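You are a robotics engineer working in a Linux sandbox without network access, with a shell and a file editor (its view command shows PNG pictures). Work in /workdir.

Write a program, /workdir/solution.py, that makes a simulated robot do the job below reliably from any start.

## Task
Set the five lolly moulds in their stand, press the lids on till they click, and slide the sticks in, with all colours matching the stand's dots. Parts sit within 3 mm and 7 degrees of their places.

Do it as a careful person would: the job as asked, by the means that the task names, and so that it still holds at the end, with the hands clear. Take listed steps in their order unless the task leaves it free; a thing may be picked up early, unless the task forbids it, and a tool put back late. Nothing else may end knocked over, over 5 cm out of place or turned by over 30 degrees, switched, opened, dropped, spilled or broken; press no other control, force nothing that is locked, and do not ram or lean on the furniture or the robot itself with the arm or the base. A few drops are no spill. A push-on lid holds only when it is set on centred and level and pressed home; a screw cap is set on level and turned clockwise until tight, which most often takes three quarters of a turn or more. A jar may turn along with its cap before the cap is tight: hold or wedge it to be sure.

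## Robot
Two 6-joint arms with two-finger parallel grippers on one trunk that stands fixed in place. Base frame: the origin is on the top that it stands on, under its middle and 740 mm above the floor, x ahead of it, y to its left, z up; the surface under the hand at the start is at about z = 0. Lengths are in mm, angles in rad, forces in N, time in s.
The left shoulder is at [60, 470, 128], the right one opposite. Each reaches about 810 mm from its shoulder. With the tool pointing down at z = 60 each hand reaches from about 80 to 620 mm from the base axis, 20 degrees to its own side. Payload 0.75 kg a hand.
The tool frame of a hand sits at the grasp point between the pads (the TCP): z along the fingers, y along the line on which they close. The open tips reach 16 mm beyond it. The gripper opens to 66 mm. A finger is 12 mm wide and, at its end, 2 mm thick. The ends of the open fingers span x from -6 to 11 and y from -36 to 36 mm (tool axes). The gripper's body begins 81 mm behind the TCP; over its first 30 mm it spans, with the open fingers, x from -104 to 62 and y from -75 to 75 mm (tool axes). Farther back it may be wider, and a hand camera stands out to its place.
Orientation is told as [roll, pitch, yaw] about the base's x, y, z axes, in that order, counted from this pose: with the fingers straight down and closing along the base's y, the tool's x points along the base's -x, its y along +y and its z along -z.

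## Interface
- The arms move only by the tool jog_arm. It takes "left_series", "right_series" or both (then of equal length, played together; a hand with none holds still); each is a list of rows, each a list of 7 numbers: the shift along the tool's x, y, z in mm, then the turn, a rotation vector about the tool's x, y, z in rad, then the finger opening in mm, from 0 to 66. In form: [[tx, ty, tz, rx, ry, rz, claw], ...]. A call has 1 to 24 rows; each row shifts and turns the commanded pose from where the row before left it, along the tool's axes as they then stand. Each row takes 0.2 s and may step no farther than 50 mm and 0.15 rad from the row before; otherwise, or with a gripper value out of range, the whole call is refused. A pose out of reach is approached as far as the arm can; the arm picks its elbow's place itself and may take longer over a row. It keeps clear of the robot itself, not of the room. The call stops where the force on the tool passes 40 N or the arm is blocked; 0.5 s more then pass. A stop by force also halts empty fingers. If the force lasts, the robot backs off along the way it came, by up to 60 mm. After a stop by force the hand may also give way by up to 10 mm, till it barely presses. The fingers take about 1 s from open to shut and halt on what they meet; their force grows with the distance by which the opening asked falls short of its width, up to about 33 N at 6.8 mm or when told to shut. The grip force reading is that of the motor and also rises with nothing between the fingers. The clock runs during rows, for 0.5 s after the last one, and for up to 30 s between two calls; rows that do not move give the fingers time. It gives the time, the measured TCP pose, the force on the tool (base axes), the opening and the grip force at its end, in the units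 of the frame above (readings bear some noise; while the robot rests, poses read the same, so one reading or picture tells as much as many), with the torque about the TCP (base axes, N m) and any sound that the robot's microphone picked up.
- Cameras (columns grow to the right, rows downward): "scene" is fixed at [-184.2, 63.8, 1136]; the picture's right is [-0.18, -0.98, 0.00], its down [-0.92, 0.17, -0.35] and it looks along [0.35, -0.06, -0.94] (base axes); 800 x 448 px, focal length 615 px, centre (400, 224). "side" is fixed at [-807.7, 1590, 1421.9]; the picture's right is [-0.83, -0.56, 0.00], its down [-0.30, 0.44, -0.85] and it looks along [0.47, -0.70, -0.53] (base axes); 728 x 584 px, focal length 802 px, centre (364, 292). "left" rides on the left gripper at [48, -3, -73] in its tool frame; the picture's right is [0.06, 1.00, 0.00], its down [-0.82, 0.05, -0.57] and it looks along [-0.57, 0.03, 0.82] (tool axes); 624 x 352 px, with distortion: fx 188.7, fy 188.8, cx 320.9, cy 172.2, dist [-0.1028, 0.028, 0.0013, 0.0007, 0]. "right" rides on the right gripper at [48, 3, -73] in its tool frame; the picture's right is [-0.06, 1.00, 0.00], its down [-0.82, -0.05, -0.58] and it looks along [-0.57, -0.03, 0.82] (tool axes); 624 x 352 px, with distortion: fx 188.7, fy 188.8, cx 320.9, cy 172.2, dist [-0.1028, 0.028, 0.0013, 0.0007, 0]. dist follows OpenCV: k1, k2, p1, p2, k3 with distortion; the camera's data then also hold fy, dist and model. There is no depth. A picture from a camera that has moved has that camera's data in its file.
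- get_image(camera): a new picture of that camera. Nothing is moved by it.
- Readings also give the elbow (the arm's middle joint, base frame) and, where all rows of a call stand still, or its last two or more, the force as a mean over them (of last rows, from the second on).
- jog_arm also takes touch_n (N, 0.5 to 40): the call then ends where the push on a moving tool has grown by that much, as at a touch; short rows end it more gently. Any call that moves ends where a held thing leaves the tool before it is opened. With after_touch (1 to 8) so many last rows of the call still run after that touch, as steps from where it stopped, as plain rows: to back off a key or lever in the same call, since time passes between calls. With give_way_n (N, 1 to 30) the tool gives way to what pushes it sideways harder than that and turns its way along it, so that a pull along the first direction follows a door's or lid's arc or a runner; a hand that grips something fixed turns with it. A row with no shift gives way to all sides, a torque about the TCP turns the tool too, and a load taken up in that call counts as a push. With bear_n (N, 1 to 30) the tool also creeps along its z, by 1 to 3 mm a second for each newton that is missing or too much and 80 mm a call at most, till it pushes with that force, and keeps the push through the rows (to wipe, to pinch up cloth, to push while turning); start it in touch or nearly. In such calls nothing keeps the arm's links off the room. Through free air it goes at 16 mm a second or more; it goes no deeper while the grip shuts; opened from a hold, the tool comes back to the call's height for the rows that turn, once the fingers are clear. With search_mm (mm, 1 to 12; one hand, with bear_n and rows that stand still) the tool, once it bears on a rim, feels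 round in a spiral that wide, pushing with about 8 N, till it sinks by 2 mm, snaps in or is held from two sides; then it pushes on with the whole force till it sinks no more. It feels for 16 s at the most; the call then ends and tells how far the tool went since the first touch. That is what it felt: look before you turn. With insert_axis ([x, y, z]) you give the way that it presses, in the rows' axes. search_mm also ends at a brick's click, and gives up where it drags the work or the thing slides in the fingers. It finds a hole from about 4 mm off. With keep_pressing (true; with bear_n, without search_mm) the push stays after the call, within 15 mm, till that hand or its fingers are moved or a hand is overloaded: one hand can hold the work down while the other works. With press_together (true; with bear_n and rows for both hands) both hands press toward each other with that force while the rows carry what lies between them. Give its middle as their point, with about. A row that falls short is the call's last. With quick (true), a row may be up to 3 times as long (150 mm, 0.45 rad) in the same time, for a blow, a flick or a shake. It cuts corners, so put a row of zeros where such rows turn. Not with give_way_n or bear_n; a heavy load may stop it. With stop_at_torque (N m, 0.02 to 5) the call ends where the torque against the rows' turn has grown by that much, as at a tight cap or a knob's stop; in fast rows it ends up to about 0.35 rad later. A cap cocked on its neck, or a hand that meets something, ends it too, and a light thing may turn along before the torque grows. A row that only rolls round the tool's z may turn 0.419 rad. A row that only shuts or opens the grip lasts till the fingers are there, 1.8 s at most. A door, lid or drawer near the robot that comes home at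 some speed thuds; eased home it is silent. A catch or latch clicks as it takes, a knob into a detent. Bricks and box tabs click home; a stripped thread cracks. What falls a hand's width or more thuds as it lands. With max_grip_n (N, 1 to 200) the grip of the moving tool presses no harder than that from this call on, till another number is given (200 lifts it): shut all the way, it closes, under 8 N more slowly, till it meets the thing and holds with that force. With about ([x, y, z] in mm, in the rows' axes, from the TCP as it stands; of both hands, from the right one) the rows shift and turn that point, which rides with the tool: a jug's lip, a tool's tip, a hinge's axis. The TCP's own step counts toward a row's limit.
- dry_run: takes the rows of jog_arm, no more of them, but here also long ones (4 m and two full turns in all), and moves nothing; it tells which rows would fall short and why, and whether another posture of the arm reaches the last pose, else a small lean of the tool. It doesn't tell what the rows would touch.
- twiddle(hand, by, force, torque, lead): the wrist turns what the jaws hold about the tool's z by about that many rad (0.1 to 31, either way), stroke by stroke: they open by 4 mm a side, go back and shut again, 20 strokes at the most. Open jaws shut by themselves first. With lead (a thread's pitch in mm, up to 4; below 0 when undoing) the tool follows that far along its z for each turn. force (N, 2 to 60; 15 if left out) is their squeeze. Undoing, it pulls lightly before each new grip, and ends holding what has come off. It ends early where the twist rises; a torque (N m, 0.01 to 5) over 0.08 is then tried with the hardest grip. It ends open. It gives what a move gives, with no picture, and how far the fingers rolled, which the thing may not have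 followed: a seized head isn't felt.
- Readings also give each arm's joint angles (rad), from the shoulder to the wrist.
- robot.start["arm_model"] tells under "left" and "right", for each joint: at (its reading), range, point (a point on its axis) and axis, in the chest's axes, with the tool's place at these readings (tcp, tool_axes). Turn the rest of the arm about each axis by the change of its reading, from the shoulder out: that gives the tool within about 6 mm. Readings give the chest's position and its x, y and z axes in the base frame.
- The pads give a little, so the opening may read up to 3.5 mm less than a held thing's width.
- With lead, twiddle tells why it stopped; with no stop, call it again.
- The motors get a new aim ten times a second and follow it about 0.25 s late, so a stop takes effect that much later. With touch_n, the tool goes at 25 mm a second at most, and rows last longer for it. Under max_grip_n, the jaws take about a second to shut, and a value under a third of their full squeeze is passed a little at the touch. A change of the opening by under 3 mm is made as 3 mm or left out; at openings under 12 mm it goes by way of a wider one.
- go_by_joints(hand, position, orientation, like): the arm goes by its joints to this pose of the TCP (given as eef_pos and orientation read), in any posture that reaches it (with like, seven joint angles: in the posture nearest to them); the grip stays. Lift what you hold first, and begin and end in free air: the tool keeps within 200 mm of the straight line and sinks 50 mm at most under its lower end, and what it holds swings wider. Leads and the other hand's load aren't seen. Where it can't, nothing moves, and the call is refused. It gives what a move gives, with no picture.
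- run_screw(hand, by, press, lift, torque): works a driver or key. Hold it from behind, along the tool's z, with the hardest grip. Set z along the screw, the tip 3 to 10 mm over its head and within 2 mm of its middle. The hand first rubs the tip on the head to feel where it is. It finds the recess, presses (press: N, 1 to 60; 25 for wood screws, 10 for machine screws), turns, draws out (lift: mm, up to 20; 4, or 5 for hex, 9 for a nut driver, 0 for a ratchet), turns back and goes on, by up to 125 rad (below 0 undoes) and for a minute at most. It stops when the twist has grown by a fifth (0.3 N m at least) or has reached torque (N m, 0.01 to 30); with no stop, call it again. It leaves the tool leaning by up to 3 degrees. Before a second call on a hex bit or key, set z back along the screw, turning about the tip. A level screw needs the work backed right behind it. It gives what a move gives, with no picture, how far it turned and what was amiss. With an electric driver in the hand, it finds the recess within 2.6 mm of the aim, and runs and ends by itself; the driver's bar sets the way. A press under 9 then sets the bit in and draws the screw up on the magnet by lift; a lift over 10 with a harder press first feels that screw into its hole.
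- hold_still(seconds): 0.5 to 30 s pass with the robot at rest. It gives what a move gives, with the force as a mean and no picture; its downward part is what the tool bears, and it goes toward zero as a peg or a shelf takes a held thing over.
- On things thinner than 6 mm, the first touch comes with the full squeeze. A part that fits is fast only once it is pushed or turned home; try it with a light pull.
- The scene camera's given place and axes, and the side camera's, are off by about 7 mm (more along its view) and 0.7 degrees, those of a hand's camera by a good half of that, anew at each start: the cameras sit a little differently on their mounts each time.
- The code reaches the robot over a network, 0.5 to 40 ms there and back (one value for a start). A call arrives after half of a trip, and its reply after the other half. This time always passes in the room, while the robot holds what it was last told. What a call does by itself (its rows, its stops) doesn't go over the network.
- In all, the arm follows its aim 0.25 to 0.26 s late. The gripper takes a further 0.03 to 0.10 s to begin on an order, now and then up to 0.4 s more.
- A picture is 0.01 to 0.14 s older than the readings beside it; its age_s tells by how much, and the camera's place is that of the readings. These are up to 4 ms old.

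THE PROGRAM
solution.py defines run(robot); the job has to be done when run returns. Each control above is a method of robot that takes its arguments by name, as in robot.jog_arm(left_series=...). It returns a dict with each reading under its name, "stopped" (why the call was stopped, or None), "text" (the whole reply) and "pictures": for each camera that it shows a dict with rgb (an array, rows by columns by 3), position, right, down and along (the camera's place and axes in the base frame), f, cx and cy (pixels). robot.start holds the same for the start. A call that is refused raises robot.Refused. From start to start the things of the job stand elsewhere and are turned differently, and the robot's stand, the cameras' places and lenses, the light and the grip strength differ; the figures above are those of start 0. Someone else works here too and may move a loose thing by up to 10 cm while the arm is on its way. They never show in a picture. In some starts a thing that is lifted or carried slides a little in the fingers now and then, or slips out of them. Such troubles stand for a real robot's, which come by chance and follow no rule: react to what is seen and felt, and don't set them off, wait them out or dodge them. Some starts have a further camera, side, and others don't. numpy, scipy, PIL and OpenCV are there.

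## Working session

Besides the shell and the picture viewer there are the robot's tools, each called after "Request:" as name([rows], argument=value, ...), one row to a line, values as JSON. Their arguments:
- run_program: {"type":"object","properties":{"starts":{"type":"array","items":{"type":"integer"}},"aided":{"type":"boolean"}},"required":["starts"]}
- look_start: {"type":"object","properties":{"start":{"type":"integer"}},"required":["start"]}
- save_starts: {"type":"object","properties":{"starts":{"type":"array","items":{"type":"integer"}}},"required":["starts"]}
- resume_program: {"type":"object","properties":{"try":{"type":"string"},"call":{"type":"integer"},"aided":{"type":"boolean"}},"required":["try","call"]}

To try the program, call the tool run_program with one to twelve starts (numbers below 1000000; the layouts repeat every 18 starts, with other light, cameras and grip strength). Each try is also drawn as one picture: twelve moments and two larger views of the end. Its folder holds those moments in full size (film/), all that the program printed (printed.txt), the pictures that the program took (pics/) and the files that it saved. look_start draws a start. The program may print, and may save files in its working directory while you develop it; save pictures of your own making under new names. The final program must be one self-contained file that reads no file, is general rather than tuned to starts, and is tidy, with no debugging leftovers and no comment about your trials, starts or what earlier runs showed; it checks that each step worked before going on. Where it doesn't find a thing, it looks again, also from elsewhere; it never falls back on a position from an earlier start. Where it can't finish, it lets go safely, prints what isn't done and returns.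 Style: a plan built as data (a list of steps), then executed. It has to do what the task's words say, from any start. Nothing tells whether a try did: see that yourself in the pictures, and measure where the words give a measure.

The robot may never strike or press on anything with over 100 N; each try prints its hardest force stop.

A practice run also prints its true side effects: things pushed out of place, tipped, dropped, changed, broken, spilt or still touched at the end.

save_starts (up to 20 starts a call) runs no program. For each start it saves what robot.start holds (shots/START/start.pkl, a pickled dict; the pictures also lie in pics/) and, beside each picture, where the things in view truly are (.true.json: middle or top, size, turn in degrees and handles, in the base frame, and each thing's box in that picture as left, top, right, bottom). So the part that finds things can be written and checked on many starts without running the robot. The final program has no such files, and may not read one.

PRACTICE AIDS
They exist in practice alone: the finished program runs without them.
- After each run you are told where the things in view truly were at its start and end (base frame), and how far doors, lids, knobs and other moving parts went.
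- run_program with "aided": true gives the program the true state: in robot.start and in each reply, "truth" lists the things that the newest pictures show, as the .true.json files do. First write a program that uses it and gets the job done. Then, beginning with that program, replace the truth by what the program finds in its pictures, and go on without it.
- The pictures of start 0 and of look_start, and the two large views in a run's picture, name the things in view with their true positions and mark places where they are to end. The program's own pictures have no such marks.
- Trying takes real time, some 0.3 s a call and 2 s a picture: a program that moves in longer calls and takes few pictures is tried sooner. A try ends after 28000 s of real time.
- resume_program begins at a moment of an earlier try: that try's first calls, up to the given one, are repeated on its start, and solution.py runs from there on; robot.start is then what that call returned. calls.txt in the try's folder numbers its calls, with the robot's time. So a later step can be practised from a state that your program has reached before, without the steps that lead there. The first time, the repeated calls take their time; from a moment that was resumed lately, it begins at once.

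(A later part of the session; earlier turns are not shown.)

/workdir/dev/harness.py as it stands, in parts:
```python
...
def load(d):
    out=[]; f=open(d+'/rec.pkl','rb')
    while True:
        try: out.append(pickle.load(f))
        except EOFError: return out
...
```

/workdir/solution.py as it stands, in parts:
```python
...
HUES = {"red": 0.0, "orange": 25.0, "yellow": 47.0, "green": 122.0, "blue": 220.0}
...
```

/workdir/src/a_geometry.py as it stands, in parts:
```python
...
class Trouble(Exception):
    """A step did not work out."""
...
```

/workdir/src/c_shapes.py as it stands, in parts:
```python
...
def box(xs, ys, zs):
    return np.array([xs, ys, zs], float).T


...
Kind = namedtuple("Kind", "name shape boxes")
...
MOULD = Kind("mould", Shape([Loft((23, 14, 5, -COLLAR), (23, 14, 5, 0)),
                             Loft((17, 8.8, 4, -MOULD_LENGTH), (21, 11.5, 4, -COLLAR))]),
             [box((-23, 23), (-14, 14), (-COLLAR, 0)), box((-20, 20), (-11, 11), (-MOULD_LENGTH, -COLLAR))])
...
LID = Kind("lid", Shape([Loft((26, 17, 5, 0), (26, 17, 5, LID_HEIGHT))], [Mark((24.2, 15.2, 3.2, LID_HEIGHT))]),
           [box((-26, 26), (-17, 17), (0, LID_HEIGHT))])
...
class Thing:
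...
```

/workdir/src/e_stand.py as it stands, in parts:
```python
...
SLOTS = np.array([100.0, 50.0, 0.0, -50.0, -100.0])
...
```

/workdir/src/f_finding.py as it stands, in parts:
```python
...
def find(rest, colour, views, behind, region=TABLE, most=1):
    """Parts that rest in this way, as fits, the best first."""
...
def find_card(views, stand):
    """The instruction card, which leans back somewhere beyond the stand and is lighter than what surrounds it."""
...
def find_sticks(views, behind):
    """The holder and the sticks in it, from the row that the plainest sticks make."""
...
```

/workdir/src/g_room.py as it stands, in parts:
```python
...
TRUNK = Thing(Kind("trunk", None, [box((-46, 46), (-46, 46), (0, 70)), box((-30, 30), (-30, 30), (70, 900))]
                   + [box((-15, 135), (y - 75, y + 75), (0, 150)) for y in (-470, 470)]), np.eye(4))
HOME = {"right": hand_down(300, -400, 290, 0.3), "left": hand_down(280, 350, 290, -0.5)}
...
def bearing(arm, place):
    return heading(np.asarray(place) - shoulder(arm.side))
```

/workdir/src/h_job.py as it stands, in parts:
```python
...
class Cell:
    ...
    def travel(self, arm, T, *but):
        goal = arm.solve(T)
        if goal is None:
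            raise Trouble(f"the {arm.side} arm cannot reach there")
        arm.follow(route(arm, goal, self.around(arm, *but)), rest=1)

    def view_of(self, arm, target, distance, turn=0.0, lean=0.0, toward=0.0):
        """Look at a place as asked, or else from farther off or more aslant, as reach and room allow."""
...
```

```bash
cd /workdir && cat src/e_stand.py src/f_finding.py
```

```text
# ---------------------------------------------------------------- the stand, and calibrating by its dots

STAND_TOP = 84.0
SLOTS = np.array([100.0, 50.0, 0.0, -50.0, -100.0])
DOT_RADIUS = 5.8
DOTS = np.array([(x, y, STAND_TOP) for y in SLOTS for x in (-34.5, 34.5)])
DOT_MARKS = [Mark((DOT_RADIUS, DOT_RADIUS, DOT_RADIUS, STAND_TOP), dot[:2], 1.2) for dot in DOTS]
SLOT_MARKS = [Mark((21.75, 12.75, 4.6, STAND_TOP), (0, y), 2.5) for y in SLOTS]

STAND = Kind("stand", Shape([Loft((44, 135, 1, 0), (44, 135, 1, STAND_TOP), 8)]),
             [box((-44, 44), (-135, 135), (0, STAND_TOP)), box((-50, 50), (-135, 135), (0, 3))])

Spot = namedtuple("Spot", "pixel hue place")


def find_spots(view):
    """Round patches of colour that would be about a dot's size at the height of the stand's top."""
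    spots = []
    for level in (0.2, 0.33, 0.45):
        count, labels, boxes, _ = cv2.connectedComponentsWithStats(((view.strength > level) & (view.value > 45)).astype(np.uint8))
        for k in range(1, count):
            x, y, w, h, area = boxes[k]
            if not 10 < area < 1500 or min(x, y) < 4 or x + w + 4 > view.size[0] or y + h + 4 > view.size[1]:
                continue
            window = np.s_[y - 4:y + h + 4, x - 4:x + w + 4]
            core = (labels[window] == k).astype(np.uint8)
            near, around = (cv2.dilate(core, np.ones((n, n), np.uint8)) > 0 for n in (5, 7))
            if not view.clear[window][near].all():
                continue
            tone = view.rgb[window] - view.rgb[window].mean(2, keepdims=True)
            inner = (core > 0) & (view.strength[window] >= np.median(view.strength[window][core > 0]))
            ground = np.median(tone[around & ~near], axis=0)
            own = np.median(tone[inner], axis=0) - ground
            share = np.clip((tone[near] - ground) @ own / (own @ own + 1e-6), 0, 1)
            pixels = np.argwhere(near)[:, ::-1] + [x - 4, y - 4]
            if share.sum() < 8:
                continue
            middle = share @ pixels / share.sum()
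            places = view.at_height(np.r_[[middle], pixels[share > 0.5]], STAND_TOP)
            radii = 2 * np.sqrt(np.abs(np.linalg.eigvalsh(np.cov(places[1:, :2].T)))) if len(places) > 4 else np.zeros(2)
            if 0.7 * DOT_RADIUS < radii[0] and radii[1] < min(1.45 * DOT_RADIUS, 1.45 * radii[0]) \
                    and all(norm(middle - spot.pixel) > 4 for spot in spots):
                hue = np.median((view.hue[window][inner] + 60) % 360 - 60)
                spots.append(Spot(middle, hue, places[0]))
    return spots


def match_dots(spots, hues=None):
    """The stand's pose and which spot is which dot, from a pair of like spots and those that line up with it.

    Without the slots' hues, every slot has to show a dot.
    """
    places, seen = np.array([spot.place for spot in spots]), np.array([spot.hue for spot in spots])
    best = (0, None, {})
    for a in range(len(spots)):
        for b in range(len(spots)):
            span = places[b] - places[a]
            if span[0] <= 0 or not 55 < norm(span) < 85 or abs(seen[a] - seen[b]) > 14:
                continue
            for slot in range(len(SLOTS)):
                R, size = rz(heading(span)), norm(span) / (DOTS[1, 0] - DOTS[0, 0])
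                expected = places[a] + size * (DOTS - DOTS[2 * slot]) @ R.T
                gaps = norm(expected[:, None] - places[None]) / (5 + 0.13 * norm(expected - places[a]))[:, None]
                if hues is not None:
                    gaps += np.abs(np.repeat(hues, 2)[:, None] - seen[None]) > np.where(seen < 80, 12, 35)
                pairs = {dot: spots[k] for dot, k in enumerate(gaps.argmin(1)) if gaps[dot, k] < 1}
                score = len(pairs) - gaps.min(1)[list(pairs)].sum() / 4
                if score > best[0] and (hues is not None or len({dot // 2 for dot in pairs}) == len(SLOTS)):
                    middle = np.mean([spot.place - R @ DOTS[dot] for dot, spot in pairs.items()], axis=0)
                    best = (score, pose(middle * [1, 1, 0], R), pairs)
    return best[1:] if len(best[2]) >= (7 if hues is None else 4) else (None, {})


def calibrate(arms, sightings, stand):
    """Find the arms' joint offsets, their cameras' mounts and the stand's pose from views of the dots.

    Gives the stand's pose and the median miss in pixels.
    """
    per_arm = np.r_[np.full(6, 0.05), np.full(3, 4.0), np.full(3, 0.006)]
    scale = np.r_[200.0, 200.0, 0.5, np.tile(per_arm, len(arms))]

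    def unpack(values):
        values = values * scale
        own = {arm.side: (v[:6], from_vector(v[6:]) @ arm.given_mount) for arm, v in zip(arms, values[3:].reshape(-1, 12))}
        return stand @ pose((*values[:2], 0), rz(values[2])), own

    def misses(values):
        place, own = unpack(values)
        found = []
        for view, pairs in sightings:
            offsets, mount = own[view.side]
            dots = apply(inv(forward(view.side, view.read + offsets) @ mount) @ place, DOTS[list(pairs)])
            found.append(view.lens_map(dots) - [spot.pixel for spot in pairs.values()])
        return np.r_[np.concatenate(found).ravel(), 0.2 * values]

    values = np.r_[np.zeros(3), np.concatenate([np.r_[arm.offsets, np.zeros(6)] for arm in arms])] / scale
    for loss, tolerance in (("soft_l1", 2.0), ("cauchy", 0.5)):
        values = least_squares(misses, values, loss=loss, f_scale=tolerance, max_nfev=40).x
    place, own = unpack(values)
    for arm in arms:
        arm.offsets, arm.mount = own[arm.side]
    return place, np.median(np.abs(misses(values)[:-len(values)]))


# ---------------------------------------------------------------- finding things

# A way for a part to rest: its pose when its middle is over the origin, the turn after which it looks the same
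# again, and the height and half sizes of the patch that it makes when seen from above.
Rest = namedtuple("Rest", "kind pose period height half")
MOULD_LYING = Rest(MOULD, pose((0, 0, 12), rx(0.07 - np.pi / 2)) @ shift(z=MOULD_LENGTH / 2), 2 * np.pi, 21.0, (20, 42.5))
LID_UPRIGHT = Rest(LID, np.eye(4), np.pi, 12.0, (27, 18))
STICK_STANDING = Rest(STICK, shift(z=STICK_TOP), np.pi, 97.0, (12, 7))
CARD_LEANING = pose((0, 0, 3), ry(-np.pi / 3)) @ shift(x=148.5)
TABLE = np.array([(-60.0, -660.0), (660.0, 300.0)])


def grid(low, high, step):
    xs, ys = (np.arange(a, b + step / 2, step) for a, b in zip(low, high))
    return np.stack(np.meshgrid(xs, ys, [0.0], indexing="ij"), -1)[:, :, 0]


def patches(rest, colour, views, behind, region):
    """Poses at which these views, laid over one another from above, show the part's patch; the plainest first."""
    step = 2.5
    points = grid(*region, step) + [0, 0, rest.height]
    rises, count = np.zeros((2, *points.shape[:2])), np.zeros(points.shape[:2])
    for view in views:
        seen = view.sees(points.reshape(-1, 3), behind).reshape(count.shape)
        weight = seen * unit(view.eye - points)[..., 2].clip(0) ** 4
        rise = 8 * np.array(np.gradient(cv2.GaussianBlur(view.sample(view.tint(colour), view.project(points)), (0, 0), 0.8)))
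        rises += weight * rise / np.maximum(np.hypot(*rise), 1)
        count += weight
    rises /= count + 0.08
    inflow = -(np.gradient(rises[0], axis=0) + np.gradient(rises[1], axis=1)).astype(np.float32)
    turns, size = np.arange(0, np.pi, np.pi / 18), step * np.ceil(np.hypot(*rest.half) / step)
    window = grid((-size, -size), (size, size), step)
    masks = [np.clip(0.5 + (rest.half - np.abs(window @ rz(turn))[..., :2]).min(2) / step, 0, 1) for turn in turns]
    scores = np.array([cv2.filter2D(inflow, -1, mask) for mask in masks]) * step / (4 * sum(rest.half))
    plain, width = scores.max(0), 2 * int(1.5 * min(rest.half) / step) + 1
    peaks = np.argwhere((plain > 0.2) & (plain == cv2.dilate(plain, np.ones((width, width), np.uint8))))
    peaks = sorted(map(tuple, peaks), key=lambda peak: -plain[peak])
    return [pose(points[i, j] * [1, 1, 0], rz(turns[scores[:, i, j].argmax()])) for i, j in peaks]


def best_views(views, place, behind, count=3):
    """The views that show this place from nearest and most from above."""
    about = place + np.array([(0, 0, 0), (18, 0, 0), (-18, 0, 0), (0, 18, 0), (0, -18, 0)])
    merits = [view.sees(about, behind).mean() ** 2 * (view.eye - place)[2] / norm(view.eye - place) ** 2.5 for view in views]
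    return [views[k] for k in np.argsort(merits)[::-1][:count] if merits[k] > 0.25 * max(merits)]


def fit_resting(rest, guess, views, colour, behind, reaches=(6, 4, 2.5, 1.5, 1)):
    middle = guess @ inv(rest.pose) @ shift(z=rest.height)
    return fit(rest.kind.shape, guess, views, leeway(6, 2, 0.15, 0.01), reaches, colour, behind, frame=middle)


def find(rest, colour, views, behind, region=TABLE, most=1):
    """Parts that rest in this way, as fits, the best first."""
    found = []
    for place in patches(rest, colour, views, behind, region)[:most + 2]:
        showing = best_views(views, apply(place, (0, 0, rest.height)), behind)
        if showing and all(apart(other.pose @ inv(rest.pose), place)[0] > 2 * min(rest.half) for other in found):
            twins = [place @ rest.pose, place @ HALF_TURN @ rest.pose][:round(rest.period / np.pi)]
            best = max((fit_resting(rest, twin, showing, colour, behind) for twin in twins), key=lambda result: result.match)
            found += [best] if best.match > 0.5 and best.count > 30 else []
    return sorted(found, key=lambda result: -result.match)[:most]


def find_card(views, stand):
    """The instruction card, which leans back somewhere beyond the stand and is lighter than what surrounds it."""
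    middle = apply(stand.pose, (220, 0, 0))
    views = best_views(views, middle + [40, 0, 70], [stand], 6)
    poses = [pose(middle, rz(turn)) @ CARD_LEANING for turn in np.arange(-0.24, 0.25, 0.03)]
    shifts = grid((-150, -160), (110, 160), 7.0).reshape(-1, 3)
    rim, outward = (column[::2] for column in (CARD.shape.solids[0].top, CARD.shape.solids[0].normals))
    total, count = np.zeros((2, len(poses), len(shifts)))
    for k, T in enumerate(poses):
        for view in views:
            inner, outer = (view.project(apply(T, rim + side * outward) + shifts[:, None]) for side in (-6, 6))
            seen = view.shows(inner) & view.shows(outer)
            total[k] += np.sum(seen * np.clip(2 * (view.sample(view.tint(None), inner) - view.sample(view.tint(None), outer)), -1, 1), 1)
            count[k] += seen.sum(1)
    scores = total / (count + 20)
    turn, move = np.unravel_index(scores.argmax(), scores.shape)
    T = pose(shifts[move]) @ poses[turn]
    result = fit(CARD.shape, T, views, leeway(8, 1, 0.04, 0.005), (10, 6, 3), frame=T @ inv(CARD_LEANING))
    return Thing(CARD, result.pose) if scores.max() > 0.3 else None


def find_sticks(views, behind):
    """The holder and the sticks in it, from the row that the plainest sticks make."""
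    seats = np.array([(0, k * STICK_PITCH, 0) for k in range(-2, 3)])
    tops = [result.pose[:3, 3] * [1, 1, 0] for colour in HUES for result in find(STICK_STANDING, colour, views, behind)]
    best = (0.0, None, None)
    for a, b in combinations(tops, 2):
        steps = round(norm(b - a) / STICK_PITCH)
        for first in range(len(seats) - steps) if steps and abs(norm(b - a) - steps * STICK_PITCH) < 4 else ():
            R = rz(heading(b - a) - np.pi / 2)
            T = pose((a + b - R @ (seats[first] + seats[first + steps])) / 2, R)
            handles = apply(T, seats + [0, 0, STICK_TOP - 8])
            showing = best_views(views, handles[2], behind, 4)
            tints = np.array([sum(view.sample(view.tint(colour), view.project(handles)) * view.sees(handles, behind)
                                  for view in showing) for colour in HUES]) / max(len(showing), 1)
            colours, places = linear_sum_assignment(-tints)
            best = max(best, (tints[colours, places].mean(), T, places), key=lambda entry: entry[0])
    score, T, places = best
    if score < 0.45:
        return None, []
    misses = [(seat, top) for seat in seats for top in apply(inv(T), tops) if norm(top - seat) < 8]
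    slope, offset = np.polyfit([seat[1] for seat, _ in misses], [top[0] for _, top in misses], 1)
    T = T @ pose((offset, np.mean([top[1] - seat[1] for seat, top in misses]), 0), rz(-slope))
    return Thing(HOLDER, T), [Thing(STICK, T @ pose(seats[k]) @ STICK_STANDING.pose, colour) for colour, k in zip(HUES, places)]
```

```bash
cd /workdir && cat src/g_room.py src/h_job.py dev/tail_survey.py dev/core.py dev/harness.py dev/build.py dev/r1.py
```

```text
# ---------------------------------------------------------------- keeping clear

FINGER_BOXES = [box((-7, 10), (0, 5), (9, 16)), box((-11, 13), (0, 9), (-1, 9)), box((-19, 17), (0, 16), (-18, -1)),
                box((-30, 24), (0, 24), (-38, -18)), box((-32, 29), (0, 27), (-81, -38))]
HAND_BOXES = [box((-28, 22), (-75, 75), (-106, -81)), box((22, 64), (-22, 22), (-112, -66)),
              box((-116, -28), (-23, 23), (-140, -86)), box((-34, 34), (-34, 34), (-235, -106))]
FINGER_POINTS = np.concatenate([box_points(corners) for corners in FINGER_BOXES])
HAND_POINTS = np.concatenate([box_points(corners, 16) for corners in HAND_BOXES])
HAND_KIND = Kind("hand", None, HAND_BOXES + [box((-32, 29), (-60, 60), (-81, 16))])
TRUNK = Thing(Kind("trunk", None, [box((-46, 46), (-46, 46), (0, 70)), box((-30, 30), (-30, 30), (70, 900))]
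                   + [box((-15, 135), (y - 75, y + 75), (0, 150)) for y in (-470, 470)]), np.eye(4))
HOME = {"right": hand_down(300, -400, 290, 0.3), "left": hand_down(280, 350, 290, -0.5)}
ROOMY = 22.0


def hand_points(opening, load=None):
    """Points on the hand, and on what it holds, in the tool's frame."""
    finger = FINGER_POINTS + [0, opening / 2, 0]
    held = [apply(load.grip, box_points(corners)) for corners in load.thing.kind.boxes] if load else []
    return np.concatenate([finger, finger * [1, -1, 1], HAND_POINTS, *held])


def gap(points, things):
    """The least distance from these points to these things; below 0 if a point is inside one."""
    least, middle = 100.0, (points.min(0) + points.max(0)) / 2
    reach = norm(points - middle).max()
    for thing in things:
        to_own = inv(thing.pose)
        for corners in thing.kind.boxes:
            centre, half = corners.mean(0), np.diff(corners, axis=0)[0] / 2
            if norm(np.maximum(np.abs(apply(to_own, middle) - centre) - half, 0)) < reach + least:
                over = np.abs(apply(to_own, points) - centre) - half
                least = min(least, (norm(np.maximum(over, 0)) + np.minimum(over.max(1), 0)).min())
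    return least


def raised(arm, q, height):
    """The same posture with the tool at least this high, drawn in as far as that needs."""
    T = forward(arm.side, q)
    inward = unit((shoulder(arm.side) - T[:3, 3]) * [1, 1, 0])
    for back in range(0, 260, 20):
        higher = arm.solve(pose(inward * back + [0, 0, max(height - T[2, 3], 0)]) @ T)
        if higher is not None and np.abs(higher - q).max() < 1.5:
            return higher
    return q


def swing(side, start, goal, pace=36.0):
    """Joint angles along the straight line between two postures, easing in and out."""
    poses = [forward(side, q) for q in np.linspace(start, goal, 7)]
    length = sum(max(distance, 330 * angle) for distance, angle in map(apart, poses, poses[1:]))
    steps = np.minimum(np.arange(int(length / pace) + 2) + 1, 2.0)
    shares = np.cumsum(np.minimum(steps, steps[::-1]))
    return [start + (goal - start) * share for share in shares / shares[-1]]


def route(arm, goal, things):
    """A way to these joint angles that keeps clear of the things: straight if that will do, else over them."""
    points = hand_points(arm.width, arm.load)

    def clear(q):
        placed = apply(forward(arm.side, q), points)
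        return min(gap(placed, things), placed[:, 2].min() + 10)

    start, home = arm.joints, arm.solve(HOME[arm.side])
    lowest = min(forward(arm.side, q)[2, 3] for q in (start, goal))
    needed = min(ROOMY, clear(start), clear(goal)) - 1.5
    ways = [[]] + [[raised(arm, start, height), raised(arm, goal, height)] for height in (lowest + 70, 220, 300)]
    ways += [[ways[k][0], home, ways[k][1]] for k in (2, 3)]
    best = (-np.inf, None)
    for way in ways:
        stops = [start] + way + [goal]
        path = [q for a, b in zip(stops, stops[1:]) if np.abs(a - b).max() > 1e-6 for q in swing(arm.side, a, b)]
        least = min(map(clear, path), default=needed)
        if least >= needed:
            return path
        best = max(best, (least, path), key=lambda pair: pair[0])
    if best[0] < min(needed - 2, 8):
        raise Trouble(f"there is no clear way for the {arm.side} arm")
    return best[1]


SIGHT = np.array([-0.12, 0.0, 0.993])     # from the camera to the middle of what the fingers leave in view, tool axes


def leaning(yaw, lean, toward):
    """The tool's axes with the fingers down, turned by yaw, and then leant so that they point toward a heading."""
    return rz(toward) @ ry(-lean) @ rz(yaw - toward) @ DOWN


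def gaze(arm, target, distance, axes):
    """The tool's pose with these axes from which the camera has the target in view."""
    return pose(np.asarray(target) - axes @ (distance * SIGHT + arm.mount[:3, 3]), axes)


def bearing(arm, place):
    return heading(np.asarray(place) - shoulder(arm.side))


# ---------------------------------------------------------------- the job

Load = namedtuple("Load", "thing grip")     # a held thing and its pose in the tool's frame
UNSEEN = Thing(Kind("what is not yet surveyed", None, [box((-100, 900), (-900, 900), (0, 150)),
                                                       box((560, 900), (-900, 900), (0, 270))]), np.eye(4))
# Views of the stand: the tool's turn from the arm's bearing, its lean, the lean's heading from the bearing, the distance.
CALIBRATION_VIEWS = {
    "right": [(-0.9, 0.0, 0, 190), (0.6, 0.0, 0, 270), (1.7, 0.35, 1.6, 230), (0.6, 0.5, 0, 230), (-0.9, 0.4, -1.6, 240),
              (-2.2, 0.2, 3.1, 200), (-0.9, 0.45, 1.2, 250)],
    "left": [(0, 0.7, 0, 300), (0.9, 0.55, 0, 230), (0, 0.6, 0.6, 220), (-1.2, 0.6, 0, 280), (0, 0.6, -0.6, 250),
             (0, 0.9, 0, 240)]}


class Cell:
    """The two arms and what is known of the table."""

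    def __init__(self, robot):
        self.right, self.left = Arm(robot, "right"), Arm(robot, "left")
        self.things = [TRUNK, UNSEEN]
        self.stand, self.colours = None, None

    def around(self, arm, *but):
        """What this arm must keep clear of."""
        other = self.left if arm is self.right else self.right
        held = [a.load.thing for a in (arm, other) if a.load]
        return [thing for thing in self.things if thing not in [*but, *held]] + [Thing(HAND_KIND, other.tool)]

    def room_at(self, arm, T, *but, opening=None):
        points = hand_points(arm.width if opening is None else opening, arm.load)
        return gap(apply(T, points), self.around(arm, *but))

    def travel(self, arm, T, *but):
        goal = arm.solve(T)
        if goal is None:
            raise Trouble(f"the {arm.side} arm cannot reach there")
        arm.follow(route(arm, goal, self.around(arm, *but)), rest=1)

    def view_of(self, arm, target, distance, turn=0.0, lean=0.0, toward=0.0):
        """Look at a place as asked, or else from farther off or more aslant, as reach and room allow."""
        ahead = bearing(arm, target)
        choices = [(slant, back) for slant in np.arange(-0.6, 0.9, 0.1) for back in range(-60, 150, 20)]
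        for slant, back in sorted(choices, key=lambda choice: abs(choice[0]) + abs(choice[1]) / 400):
            axes = rz(ahead) @ ry(-slant) @ leaning(turn, lean, toward)
            T = gaze(arm, target, distance + back, axes)
            if arm.solve(T, margin=0.12) is not None and self.room_at(arm, T) > ROOMY:
                self.travel(arm, T)
                return arm.look()
        return None


def get_ready(cell):
    for arm in (cell.left, cell.right):
        arm.white = white_balance([arm.robot.start["pictures"][arm.side]["rgb"]])
        arm.reset_aim()
        cell.travel(arm, HOME[arm.side])


def find_stand(cell):
    """Find the stand and its colours, and calibrate both arms on its dots."""
    arms, sightings = (cell.right, cell.left), []
    for x, y in [(x, y) for y in (-220, -60, -380) for x in (335, 410, 250)]:
        view = cell.view_of(cell.right, (x, y, STAND_TOP), 300, turn=-bearing(cell.right, (x, y, 0)))
        if view:
            cell.right.white = white_balance([view.raw])
            view.update(cell.right)
            place, pairs = match_dots(find_spots(view))
            if pairs:
                break
    else:
        raise Trouble("the stand was not found")
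    sightings.append((view, pairs))
    hues = np.array([np.mean([spot.hue for dot, spot in pairs.items() if dot // 2 == slot]) for slot in range(len(SLOTS))])
    cell.colours = [list(HUES)[rank] for rank in np.argsort(np.argsort(hues))]
    for count, arm in enumerate(arms, 1):
        for turn, lean, toward, distance in CALIBRATION_VIEWS[arm.side]:
            target = apply(place, (0, 0 if arm is cell.right else 40, STAND_TOP))
            view = cell.view_of(arm, target, distance, turn, lean, toward)
            if view:
                arm.white = white_balance([v.raw for v, _ in sightings if v.side == arm.side] + [view.raw])
                view.update(arm)
                _, pairs = match_dots(find_spots(view), hues)
                sightings += [(view, pairs)] if pairs else []
        place, miss = calibrate(arms[:count], sightings, place)
        if miss > 0.6 or sum(view.side == arm.side for view, _ in sightings) < 3:
            raise Trouble(f"the {arm.side} arm could not be calibrated")
        cell.travel(arm, HOME[arm.side])
    cell.stand = Thing(STAND, place)
    cell.things.append(cell.stand)
    return sightings
def freeze(v): 
    return dict(side=v.side,read=v.read,width=v.width,pic=dict(rgb=cv2.imencode('.png',v.raw)[1],f=v.focal[0],fy=v.focal[1],cx=v.centre[0]+.5,cy=v.centre[1]+.5,dist=v.lens))
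def run(robot):
    robot=Recorder(robot)
    cell=Cell(robot); views=[]
    look=Arm.look
    def logged(self):
        v=look(self); views.append(v); return v
    Arm.look=logged
    get_ready(cell); s=find_stand(cell); ncal=len(views)
    print(cell.colours,cell.stand.pose[:2,3],heading(cell.stand.pose[:3,0]),[len(p) for v,p in s],ncal)
    for a in (cell.right,cell.left): print(a.offsets,to_vector(a.mount@inv(a.given_mount)),a.trim)
    for x,y in [(130,-540),(100,-330),(150,-130),(330,-330),(310,-520),(500,-500),(480,-330),(470,-150)]:
        cell.view_of(cell.right,(x,y,10),330,turn=-bearing(cell.right,(x,y,0)))
    cell.travel(cell.right,HOME['right'])
    for x,y in [(460,120),(450,-60),(300,120),(290,-30),(150,120),(150,-60)]:
        cell.view_of(cell.left,(x,y,10),330,turn=-bearing(cell.left,(x,y,0)))
    pickle.dump(dict(views=[freeze(v) for v in views],ncal=ncal,stand=cell.stand.pose,colours=cell.colours,arms={a.side:dict(offsets=a.offsets,mount=a.mount,white=a.white,given_mount=a.given_mount) for a in (cell.right,cell.left)}),open('survey.pkl','wb'))
import glob,sys,pickle,os,time
sys.path.insert(0,'/workdir/dev')
for f in sorted(glob.glob('/workdir/src/*.py')): exec(compile(open(f).read(),f,'exec'),globals())
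from mont import montage
np.set_printoptions(precision=3,suppress=True,linewidth=200)
def draw(view,items,size=480,pad=10,behind=(),full=False,label=''):
    """items: list of (shape,T)"""
    U=[view.outline(s,T,behind) for s,T in items]; u=np.concatenate([x[1] for x in U]) if U else np.zeros((0,2))
    if full or len(u)==0: k=size/352; A=np.array([[k,0,0],[0,k,0]],float); wh=(int(624*k),size)
    else: c=(u.min(0)+u.max(0))/2; w=(u.max(0)-u.min(0)).max()+2*pad; k=size/w; A=np.array([[k,0,size/2-k*c[0]],[0,k,size/2-k*c[1]]]); wh=(size,size)
    src=view.raw[:,:,::-1].copy(); edge=cv2.dilate(view.clear,np.ones((3,3),np.uint8))-view.clear; src[edge>0]=(src[edge>0]*.5+[100,0,100]).astype(np.uint8)
    im=cv2.warpAffine(src,A,wh,flags=cv2.INTER_CUBIC)
    for e,u,n,w in U:
        for a,o in zip(u@A[:,:2].T+A[:,2],e.outer): cv2.circle(im,tuple(np.round(a*8).astype(int).tolist()),7 if full else 9,(0,255,0) if o else (255,255,0),-1,cv2.LINE_AA,3)
    cv2.putText(im,str(label),(5,size-8),0,.55,(0,0,0),4); cv2.putText(im,str(label),(5,size-8),0,.55,(0,255,255),1)
    return im
class Fake: pass
def fake_arm(side,pic,T,width=66):
    a=Fake(); a.side=side; a.given_mount=a.mount=inv(T)@read_camera(pic); a.offsets=np.zeros(6); a.white=np.ones(3); a.width=width; a.read=inverse(side,T); return a
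def survey(d):
    D=pickle.load(open(d+'/survey.pkl','rb')); arms={}
    for side,x in D['arms'].items():
        a=arms[side]=Fake(); a.__dict__.update(x); a.side=side; a.load=None
    V=[]
    for f in D['views']:
        a=arms[f['side']]; a.read=f['read']; a.width=f['width']; V.append(View(dict(f['pic'],rgb=cv2.imdecode(f['pic']['rgb'],1)),a))
    D['V']=V; D['arm']=arms; D['start']=int(d.split('start')[-1]); return D
def surveys(): return sorted([os.path.dirname(f) for f in glob.glob('/workdir/runs/*/survey.pkl')],key=lambda d:int(d.split('start')[-1]))
def truth(k):
    T={}
    for f in glob.glob(f'/workdir/shots/{k%18}/pics/*.true.json'):
        for t in __import__('json').load(open(f))['things']: T[(t['name'],tuple(t['centre']))]=t
    return list(T.values())
"""Recording and replay of robot calls, for development."""
import pickle, cv2, numpy as np, time, sys
def pack(r):
    r=dict(r); r['pictures']={k:dict(p,rgb=cv2.imencode('.png',np.ascontiguousarray(p['rgb']),[cv2.IMWRITE_PNG_COMPRESSION,1])[1]) for k,p in (r.get('pictures') or {}).items()}; return r
def unpack(r):
    r=dict(r); r['pictures']={k:dict(p,rgb=cv2.imdecode(p['rgb'],1)) for k,p in r['pictures'].items()}; return r
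class Recorder:
    def __init__(s,robot,name='rec.pkl'):
        s.r=robot; s.Refused=robot.Refused; s.start=robot.start; s.f=open(name,'wb'); s.n=0; s.put(('start',{},pack(robot.start)))
    def put(s,x): pickle.dump(x,s.f); s.f.flush()
    def __getattr__(s,m):
        def call(**kw):
            s.n+=1
            try: r=getattr(s.r,m)(**kw)
            except s.Refused as e: s.put((m,kw,str(e))); raise
            s.put((m,kw,pack(r))); return r
        return call
def load(d):
    out=[]; f=open(d+'/rec.pkl','rb')
    while True:
        try: out.append(pickle.load(f))
        except EOFError: return out
class End(BaseException): pass
class Replay:
    class Refused(Exception): pass
    def __init__(s,d,strict=True,stop=None):
        s.log=load(d); s.start=unpack(s.log[0][2]); s.n=0; s.strict=strict; s.stop=stop
    def __getattr__(s,m):
        def call(**kw):
            s.n+=1
            if s.n>=len(s.log) or (s.stop and s.n>s.stop): raise End(f'end {s.n}')
            name,k,r=s.log[s.n]
            if name!=m: raise End(f'diverged at {s.n}: {m} instead of {name}')
            if s.strict:
                for a in kw:
                    if a.endswith('_series') and (a not in k or np.shape(kw[a])!=np.shape(k[a]) or np.abs(np.array(kw[a])-k[a]).max()>.5): raise End(f'rows differ at {s.n}')
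            if isinstance(r,str): raise s.Refused(r)
            return unpack(r)
        return call
"""python3 dev/build.py [tail.py]: concatenate src into solution.py, with a development tail if given."""
import glob,sys
s=''.join(open(f).read() for f in sorted(glob.glob('/workdir/src/*.py')))
if len(sys.argv)>1: s+='\n\nimport sys; sys.path.insert(0,"/workdir/dev")\nfrom harness import *\nnp.set_printoptions(precision=3,suppress=True,linewidth=200)\n'+open(sys.argv[1]).read()
open('/workdir/solution.py','w').write(s)
exec(open('/workdir/dev/core.py').read())
from harness import *
robot=Replay(sys.argv[1]); cell=Cell(robot); get_ready(cell); S=find_stand(cell)
ims=[]
for v,pairs in S:
    a=cell.right if v.side=='right' else cell.left; v.update(a)
    e=v.project(apply(cell.stand.pose,DOTS[list(pairs)]))-[s.pixel for s in pairs.values()]
    print(v.side,v.read,len(pairs),e.mean(0),e.std(0))
    ims.append(draw(v,[(STAND.shape,cell.stand.pose)],size=282,full=True))
montage(ims,4,'v/a.png')
```

View /workdir/start0/pics/000_scene.png

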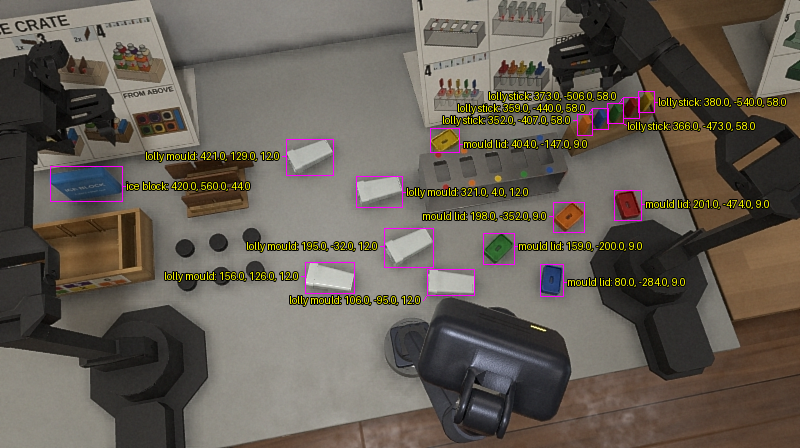

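```bash
cd /workdir && cat dev/t9.py dev/lay.py; ls runs/007_start0 runs/007_start0/pics | head -60; cat runs/007_start0/calls.txt | tail -5; python3 dev/lay.py | cut -c1-400 | head -60
```

```text
exec(open('/workdir/dev/core.py').read())
for d in surveys():
    D=survey(d); V=D['V'][D['ncal']:]; stand=Thing(STAND,D['stand']); TR=truth(D['start']); t=time.time()
    card=find_card(V,stand); behind=[stand,card]; R=[v for v in V if v.side=='right']
    h,S=find_sticks(R,behind); ts=[t for t in TR if t['name']=='lolly stick']
    print(D['start'],(h.pose[:2,3]-np.mean([t['centre'][:2] for t in ts],0)).round(1),((np.degrees(heading(h.pose[:3,1]))-ts[0]['yaw']+90)%180-90).round(1),[s.colour[0] for s in sorted(S,key=lambda s:-s.pose[1,3])],'%.1f'%(time.time()-t))
import json,pickle,sys,numpy as np
for s in range(18):
    th={}
    for c in ['scene','right','left','side']:
        try: d=json.load(open(f'shots/{s}/pics/000_{c}.true.json'))
        except: continue
        for t in d['things']: th[(t['name'],tuple(t['centre']))]=t
    st=pickle.load(open(f'shots/{s}/start.pkl','rb'))
    print('==',s,list(st['pictures']),'L',st['left_eef_pos'],'R',st['right_eef_pos'],'sh',st['arm_model']['right']['point'][1],st['arm_model']['left']['point'][1],st['chest position'])
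    for n in sorted(set(k[0] for k in th)):
        print('   ',n,[(int(t['centre'][0]),int(t['centre'][1]),int(t['yaw'])) for k,t in sorted(th.items()) if k[0]==n], set(tuple(t['size']) for k,t in th.items() if k[0]==n))
runs/007_start0:
calls.txt
film
film.png
pics
printed.txt
rec.pkl
solution.py
survey.pkl

runs/007_start0/pics:
000_left.json
000_left.png
000_right.json
000_right.png
000_scene.json
000_scene.png
000_side.json
000_side.png
007_right.json
007_right.png
009_right.json
009_right.png
012_right.json
012_right.png
014_right.json
014_right.png
017_right.json
017_right.png
019_right.json
019_right.png
022_right.json
022_right.png
024_right.json
024_right.png
028_left.json
028_left.png
031_left.json
031_left.png
033_left.json
033_left.png
036_left.json
036_left.png
038_left.json
038_left.png
041_left.json
041_left.png
045_right.json
045_right.png
047_right.json
047_right.png
049_right.json
049_right.png
052_right.json
052_right.png
054_right.json
054_right.png
056_right.json
056_right.png
059_right.json
59 84.5 s get_image
60 86.7 s jog_arm
61 86.8 s get_image
62 88.7 s jog_arm
63 88.8 s get_image
== 0 ['scene', 'right', 'left', 'side'] L [394.6, 471.2, 228.6] R [344.6, -358.1, 236.5] sh [60.0, -470.0, 0.0] [60.0, 470.0, 0.0] [0.1, -0.0, 127.9]
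    ice block [(420, 560, -90)] {(100.0, 22.0, 88.0)}
    lolly mould [(106, -95, 76), (156, 126, 69), (195, -32, 108), (321, 4, 96), (421, 129, 109)] {(28.0, 46.0, 85.0)}
    lolly stick [(352, -407, -78), (359, -440, -78), (366, -473, -78), (373, -506, -78), (380, -540, -78)] {(11.0, 21.0, 103.0)}
    mould lid [(80, -284, 68), (159, -200, 34), (198, -352, 31), (201, -474, -90), (404, -147, -155)] {(34.0, 52.0, 17.0)}
== 1 ['scene', 'right', 'left', 'side'] L [396.7, 468.9, 286.8] R [375.1, -389.5, 293.4] sh [60.0, -470.0, 0.0] [60.0, 470.0, 0.0] [-0.1, 0.1, 128.0]
    ice block [(420, 560, -90)] {(100.0, 22.0, 88.0)}
    lolly mould [(113, -11, 102), (242, 122, 54), (301, -6, 97), (356, 138, 116), (416, 24, 110)] {(28.0, 46.0, 85.0)}
    lolly stick [(441, -559, -92), (442, -525, -92), (443, -491, -92), (444, -457, -92), (445, -423, -92)] {(11.0, 21.0, 103.0)}
    mould lid [(184, -184, -67), (262, -496, 142), (363, -496, 137), (411, -301, 139), (428, -150, -109)] {(34.0, 52.0, 17.0)}
== 2 ['scene', 'right', 'left', 'side'] L [288.6, 4.6, 233.3] R [309.0, -330.3, 292.0] sh [60.0, -470.0, 0.0] [60.0, 470.0, 0.0] [-0.1, -0.1, 128.1]
    lolly mould [(158, 31, 115), (168, 172, 90), (264, 54, 94), (338, 186, 81), (415, 57, 75)] {(28.0, 46.0, 85.0)}
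    lolly stand [(305, -165, -90)] {(270.0, 100.0, 84.0)}
    lolly stick [(405, -243, -86), (407, -277, -86), (409, -311, -86), (411, -345, -86), (414, -379, -86)] {(11.0, 21.0, 103.0)}
    mould lid [(116, -177, 143), (179, -264, 52), (179, -71, -141), (244, -383, -151), (338, -482, 143)] {(34.0, 52.0, 17.0)}
== 3 ['scene', 'right', 'left', 'side'] L [396.2, 470.3, 291.5] R [283.4, -414.5, 298.6] sh [60.0, -470.0, 0.0] [60.0, 470.0, 0.0] [0.0, -0.1, 127.9]
    lolly mould [(173, -82, 125), (199, 115, 74), (295, 46, 110), (412, 113, 122), (418, -30, 77)] {(28.0, 46.0, 85.0)}
    lolly stick [(389, -490, -92), (390, -456, -92), (391, -422, -92), (392, -388, -92), (393, -354, -92)] {(11.0, 21.0, 103.0)}
    mould lid [(72, -220, 26), (237, -502, 15), (274, -435, 93), (406, -276, 82), (555, -455, 39)] {(34.0, 52.0, 17.0)}
    short divider [(385, 375, -90)] {(107.0, 4.0, 58.0)}
== 4 ['scene', 'right', 'left', 'side'] L [300.1, 470.1, 323.9] R [275.8, -363.6, 331.3] sh [60.0, -470.0, 0.0] [60.0, 470.0, 0.0] [0.1, -0.1, 127.9]
    bottle crate [(330, 560, -90)] {(212.0, 124.0, 66.0)}
    lolly mould [(183, -15, 80), (274, 151, 66), (282, -12, 95), (479, -124, 104), (491, 136, 102)] {(28.0, 46.0, 85.0)}
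    lolly stick [(428, -396, -75), (437, -429, -75), (446, -461, -75), (455, -494, -75), (463, -527, -75)] {(11.0, 21.0, 103.0)}
    mould lid [(204, -502, -166), (210, -373, 124), (235, -259, 127), (298, -459, -124), (471, -329, 160)] {(34.0, 52.0, 17.0)}
== 5 ['scene', 'right', 'left', 'side'] L [396.0, 471.0, 292.9] R [273.3, -385.5, 299.2] sh [60.0, -470.0, 0.0] [60.0, 470.0, 0.0] [-0.0, 0.2, 128.1]
    ice block [(470, 560, -90)] {(100.0, 22.0, 88.0)}
    lolly mould [(160, -56, 119), (173, 118, 83), (292, 137, 81), (305, -12, 77), (392, -14, 104)] {(28.0, 46.0, 85.0)}
    lolly stick [(405, -425, -82), (410, -459, -82), (414, -492, -82), (419, -526, -82), (424, -560, -82)] {(11.0, 21.0, 103.0)}
    mould lid [(213, -171, -163), (225, -497, -88), (254, -426, 166), (332, -561, -33), (544, -445, 66)] {(34.0, 52.0, 17.0)}
== 6 ['scene', 'right', 'left', 'side'] L [395.9, 471.7, 271.7] R [349.9, -468.7, 278.5] sh [60.0, -470.0, 0.0] [60.0, 470.0, 0.0] [0.0, -0.1, 127.8]
    ice block [(470, 560, -90)] {(100.0, 22.0, 88.0)}
    lolly mould [(174, -25, 72), (277, 39, 83), (308, 150, 54), (348, -17, 82), (458, -19, 75)] {(28.0, 46.0, 85.0)}
    lolly stick [(495, -530, -91), (496, -496, -91), (497, -462, -91), (497, -428, -91), (498, -394, -91)] {(11.0, 21.0, 103.0)}
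    mould lid [(232, -263, -129), (245, -405, -138), (348, -480, -155), (476, -284, 140), (477, -178, -171)] {(34.0, 52.0, 17.0)}
== 7 ['scene', 'right', 'left', 'side'] L [394.6, 468.2, 201.7] R [287.5, -304.7, 336.3] sh [60.0, -470.0, 0.0] [60.0, 470.0, 0.0] [-0.0, -0.0, 127.8]
    lolly mould [(117, -40, 107), (218, 85, 79), (287, 197, 76), (295, 44, 94), (421, 42, 60)] {(28.0, 46.0, 85.0)}
    lolly stick [(385, -469, -94), (388, -435, -94), (390, -401, -94), (393, -367, -94), (396, -333, -94)] {(11.0, 21.0, 103.0)}
    mould lid [(112, -314, -19), (150, -157, 81), (190, -354, 69), (420, -93, -94), (516, -446, -137)] {(34.0, 52.0, 17.0)}
    short divider [(385, 375, -90)] {(107.0, 4.0, 58.0)}
== 8 ['scene', 'right', 'left', 'side'] L [394.2, 468.5, 201.8] R [266.9, -323.1, 341.3] sh [60.0, -470.0, 0.0] [60.0, 470.0, 0.0] [0.1, -0.0, 128.2]
    ice block [(470, 560, -90)] {(100.0, 22.0, 88.0)}
    lolly mould [(190, 74, 113), (204, -99, 76), (331, -19, 95), (417, -6, 86), (519, 124, 119)] {(28.0, 46.0, 85.0)}
    lolly stick [(430, -422, -79), (437, -455, -79), (443, -488, -79), (450, -522, -79), (456, -555, -79)] {(11.0, 21.0, 103.0)}
    mould lid [(151, -341, -67), (223, -493, -174), (241, -335, -129), (244, -249, 53), (313, -459, -132)] {(34.0, 52.0, 17.0)}
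== 9 ['scene', 'right', 'left', 'side'] L [396.2, 470.3, 276.0] R [293.9, -409.2, 281.9] sh [60.0, -470.0, 0.0] [60.0, 470.0, 0.0] [-0.1, -0.0, 128.1]
    lolly mould [(137, 10, 56), (301, 194, 84), (313, 52, 87), (410, 41, 101), (413, 161, 54)] {(28.0, 46.0, 85.0)}
    lolly stick [(326, -474, -108), (337, -442, -108), (348, -409, -108), (359, -377, -108), (369, -345, -108)] {(11.0, 21.0, 103.0)}
    mould lid [(156, -205, 23), (204, -277, -103), (230, -416, -60), (253, -508, -47), (547, -408, 127)] {(34.0, 52.0, 17.0)}
    stick holder [(348, -409, -108)] {(166.0, 44.0, 64.0)}
== 10 ['scene', 'right', 'left', 'side'] L [394.1, 469.8, 202.0] R [250.9, -335.4, 364.5] sh [60.0, -470.0, 0.0] [60.0, 470.0, 0.0] [0.1, -0.1, 127.9]
    ice block [(420, 510, -90)] {(100.0, 22.0, 88.0)}
    lolly mould [(151, -50, 113), (194, 87, 117), (284, -62, 99), (385, -22, 109), (411, -173, 69)] {(28.0, 46.0, 85.0)}
    lolly stick [(401, -562, -98), (406, -528, -98), (411, -494, -98), (415, -461, -98), (420, -427, -98)] {(11.0, 21.0, 103.0)}
    mould lid [(113, -605, -56), (189, -369, 70), (246, -536, 126), (311, -566, -1), (402, -364, -120)] {(34.0, 52.0, 17.0)}
== 11 ['scene', 'right', 'left', 'side'] L [300.4, 471.1, 323.6] R [283.9, -308.2, 330.7] sh [60.0, -470.0, 0.0] [60.0, 470.0, 0.0] [-0.1, -0.1, 128.0]
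    lolly mould [(217, 33, 77), (235, 190, 79), (299, 56, 83), (409, -42, 79), (410, 172, 89)] {(28.0, 46.0, 85.0)}
    lolly stick [(313, -336, -82), (318, -369, -82), (322, -403, -82), (327, -437, -82), (331, -471, -82)] {(11.0, 21.0, 103.0)}
    mould lid [(157, -343, 124), (183, -240, 172), (186, -104, -120), (408, -415, 174), (410, -271, 65)] {(34.0, 52.0, 17.0)}
    short divider [(349, 375, -90)] {(107.0, 4.0, 58.0)}
```

```bash
cd /workdir && cat >> dev/harness.py <<'EOF'

import io, types
def dump(obj, path, G):
    """Pickle program state; classes, kinds and the robot are stored by name."""
    names={id(v):k for k,v in G.items() if isinstance(v,type) and getattr(v,'__module__',None)==G.get('__name__','builtins') or type(v).__name__ in('Kind','Rest') or k in('TRUNK','UNSEEN','OTHER_KIT')}
    class P(pickle.Pickler):
        def persistent_id(s,o):
            if isinstance(o,(Recorder,Replay)): return 'ROBOT'
            return names.get(id(o))
    P(open(path,'wb')).dump(obj)
def undump(path, G, robot):
    class U(pickle.Unpickler):
        def persistent_load(s,k): return robot if k=='ROBOT' else G[k]
    return U(open(path,'rb')).load()
EOF
python3 - <<'EOF'
import re
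s=open('/workdir/src/h_job.py').read()
s=s.replace("""    cell.things.append(cell.stand)
    return sightings
""","""    cell.things.append(cell.stand)


def survey(cell):
    \"\"\"Find the card, the sticks, the lids and the moulds.\"\"\"
    views = {}
    for arm in (cell.right, cell.left):
        views[arm.side] = cell.views_over(arm, SURVEY[arm.side])
        cell.travel(arm, HOME[arm.side])
    card = find_card(views["right"] + views["left"], cell.stand)
    if card is None:
        raise Trouble("the card was not found")
    holder, sticks = find_sticks(views["right"], [cell.stand, card])
    if holder is None:
        raise Trouble("the sticks were not found")
    behind = [cell.stand, card, holder]
    lids = [Thing(LID, result.pose, colour) for colour in HUES for result in find(LID_UPRIGHT, colour, views["right"], behind + sticks)]
    moulds = [Thing(MOULD, result.pose) for result in find(MOULD_LYING, None, views["left"], behind, MOULD_AREA, len(SLOTS))]
    cell.things = [TRUNK, OTHER_KIT, *behind, *sticks, *lids, *moulds]
""")
s=s.replace("""

class Cell:""","""
SURVEY = {"right": [(130, -540), (100, -330), (150, -130), (330, -330), (310, -520), (500, -500), (480, -330), (470, -150)],
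          "left": [(460, 120), (450, -60), (300, 120), (290, -30), (150, 120), (150, -60)]}
OTHER_KIT = Thing(Kind("other work", None, [box((250, 600), (330, 800), (0, 150)), box((450, 800), (250, 800), (0, 270))]), np.eye(4))
MOULD_AREA = np.array([(0.0, -300.0), (640.0, 300.0)])


class Cell:""")
s=s.replace("""        return None


def get_ready""","""        return None

    def views_over(self, arm, places, distance=330):
        views = [self.view_of(arm, (x, y, 10), distance, turn=-bearing(arm, (x, y, 0))) for x, y in places]
        return [view for view in views if view]


def get_ready""")
s=s.replace("""    def room_at(""","""    def screens(self, *but):
        \"\"\"What may hide something else from view.\"\"\"
        for arm in (self.right, self.left):
            if arm.load:
                arm.load.thing.pose = arm.tool @ arm.load.grip
        return [thing for thing in self.things if thing.kind.shape and thing not in but]

    def room_at(""")
s=s.replace("self.stand, self.colours = None, None","self.stand, self.colours = None, None\n        self.placed = {}                             # (kind's name, slot) -> thing")
open('/workdir/src/h_job.py','w').write(s)
EOF
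cat dev/t8.py; cat dev/mont.py; tail -30 runs/005_start2/printed.txt | cut -c1-250
```

```text
exec(open('/workdir/dev/core.py').read())
def err(r,rest,name,TR):
    B=r.pose@inv(rest.pose); c=min((t for t in TR if t['name']==name),key=lambda t:norm(B[:2,3]-t['centre'][:2]))
    a=(np.degrees(heading(B[:3,1]))-c['yaw']+np.degrees(rest.period)/2)%np.degrees(rest.period)-np.degrees(rest.period)/2
    return '%.0f/%.1f/%.0f°/%.2f'%(norm(B[:2,3]-c['centre'][:2]),B[2,3],a,r.match)
for d in surveys():
    D=survey(d); V=D['V'][D['ncal']:]; stand=Thing(STAND,D['stand']); TR=truth(D['start']); t=time.time()
    card=find_card(V,stand); behind=[stand,card]; R=[v for v in V if v.side=='right']; L=[v for v in V if v.side=='left']
    print(D['start'],(card.pose@inv(CARD_LEANING))[:3,3].round(),'M',*[err(r,MOULD_LYING,'lolly mould',TR) for r in find(MOULD_LYING,None,L,behind,most=6)],'t %.1f'%(time.time()-t))
    print('  L',*['+'.join(err(r,LID_UPRIGHT,'mould lid',TR) for r in find(LID_UPRIGHT,c,R,behind,most=2)) or '--' for c in HUES],'t %.1f'%(time.time()-t))
    print('  S',*['+'.join(err(r,STICK_STANDING,'lolly stick',TR) for r in find(STICK_STANDING,c,R,behind,most=2)) or '--' for c in HUES],'t %.1f'%(time.time()-t))
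import sys, cv2, numpy as np
def montage(ims, cols, out=None):
    h=max(i.shape[0] for i in ims); w=max(i.shape[1] for i in ims)
    rows=(len(ims)+cols-1)//cols
    M=np.zeros((rows*h,cols*w,3),np.uint8)
    for k,i in enumerate(ims):
        if i.ndim==2: i=cv2.cvtColor(i,cv2.COLOR_GRAY2BGR)
        M[k//cols*h:k//cols*h+i.shape[0],k%cols*w:k%cols*w+i.shape[1]]=i
    if out: cv2.imwrite(out,M)
    return M
no 90 80
```

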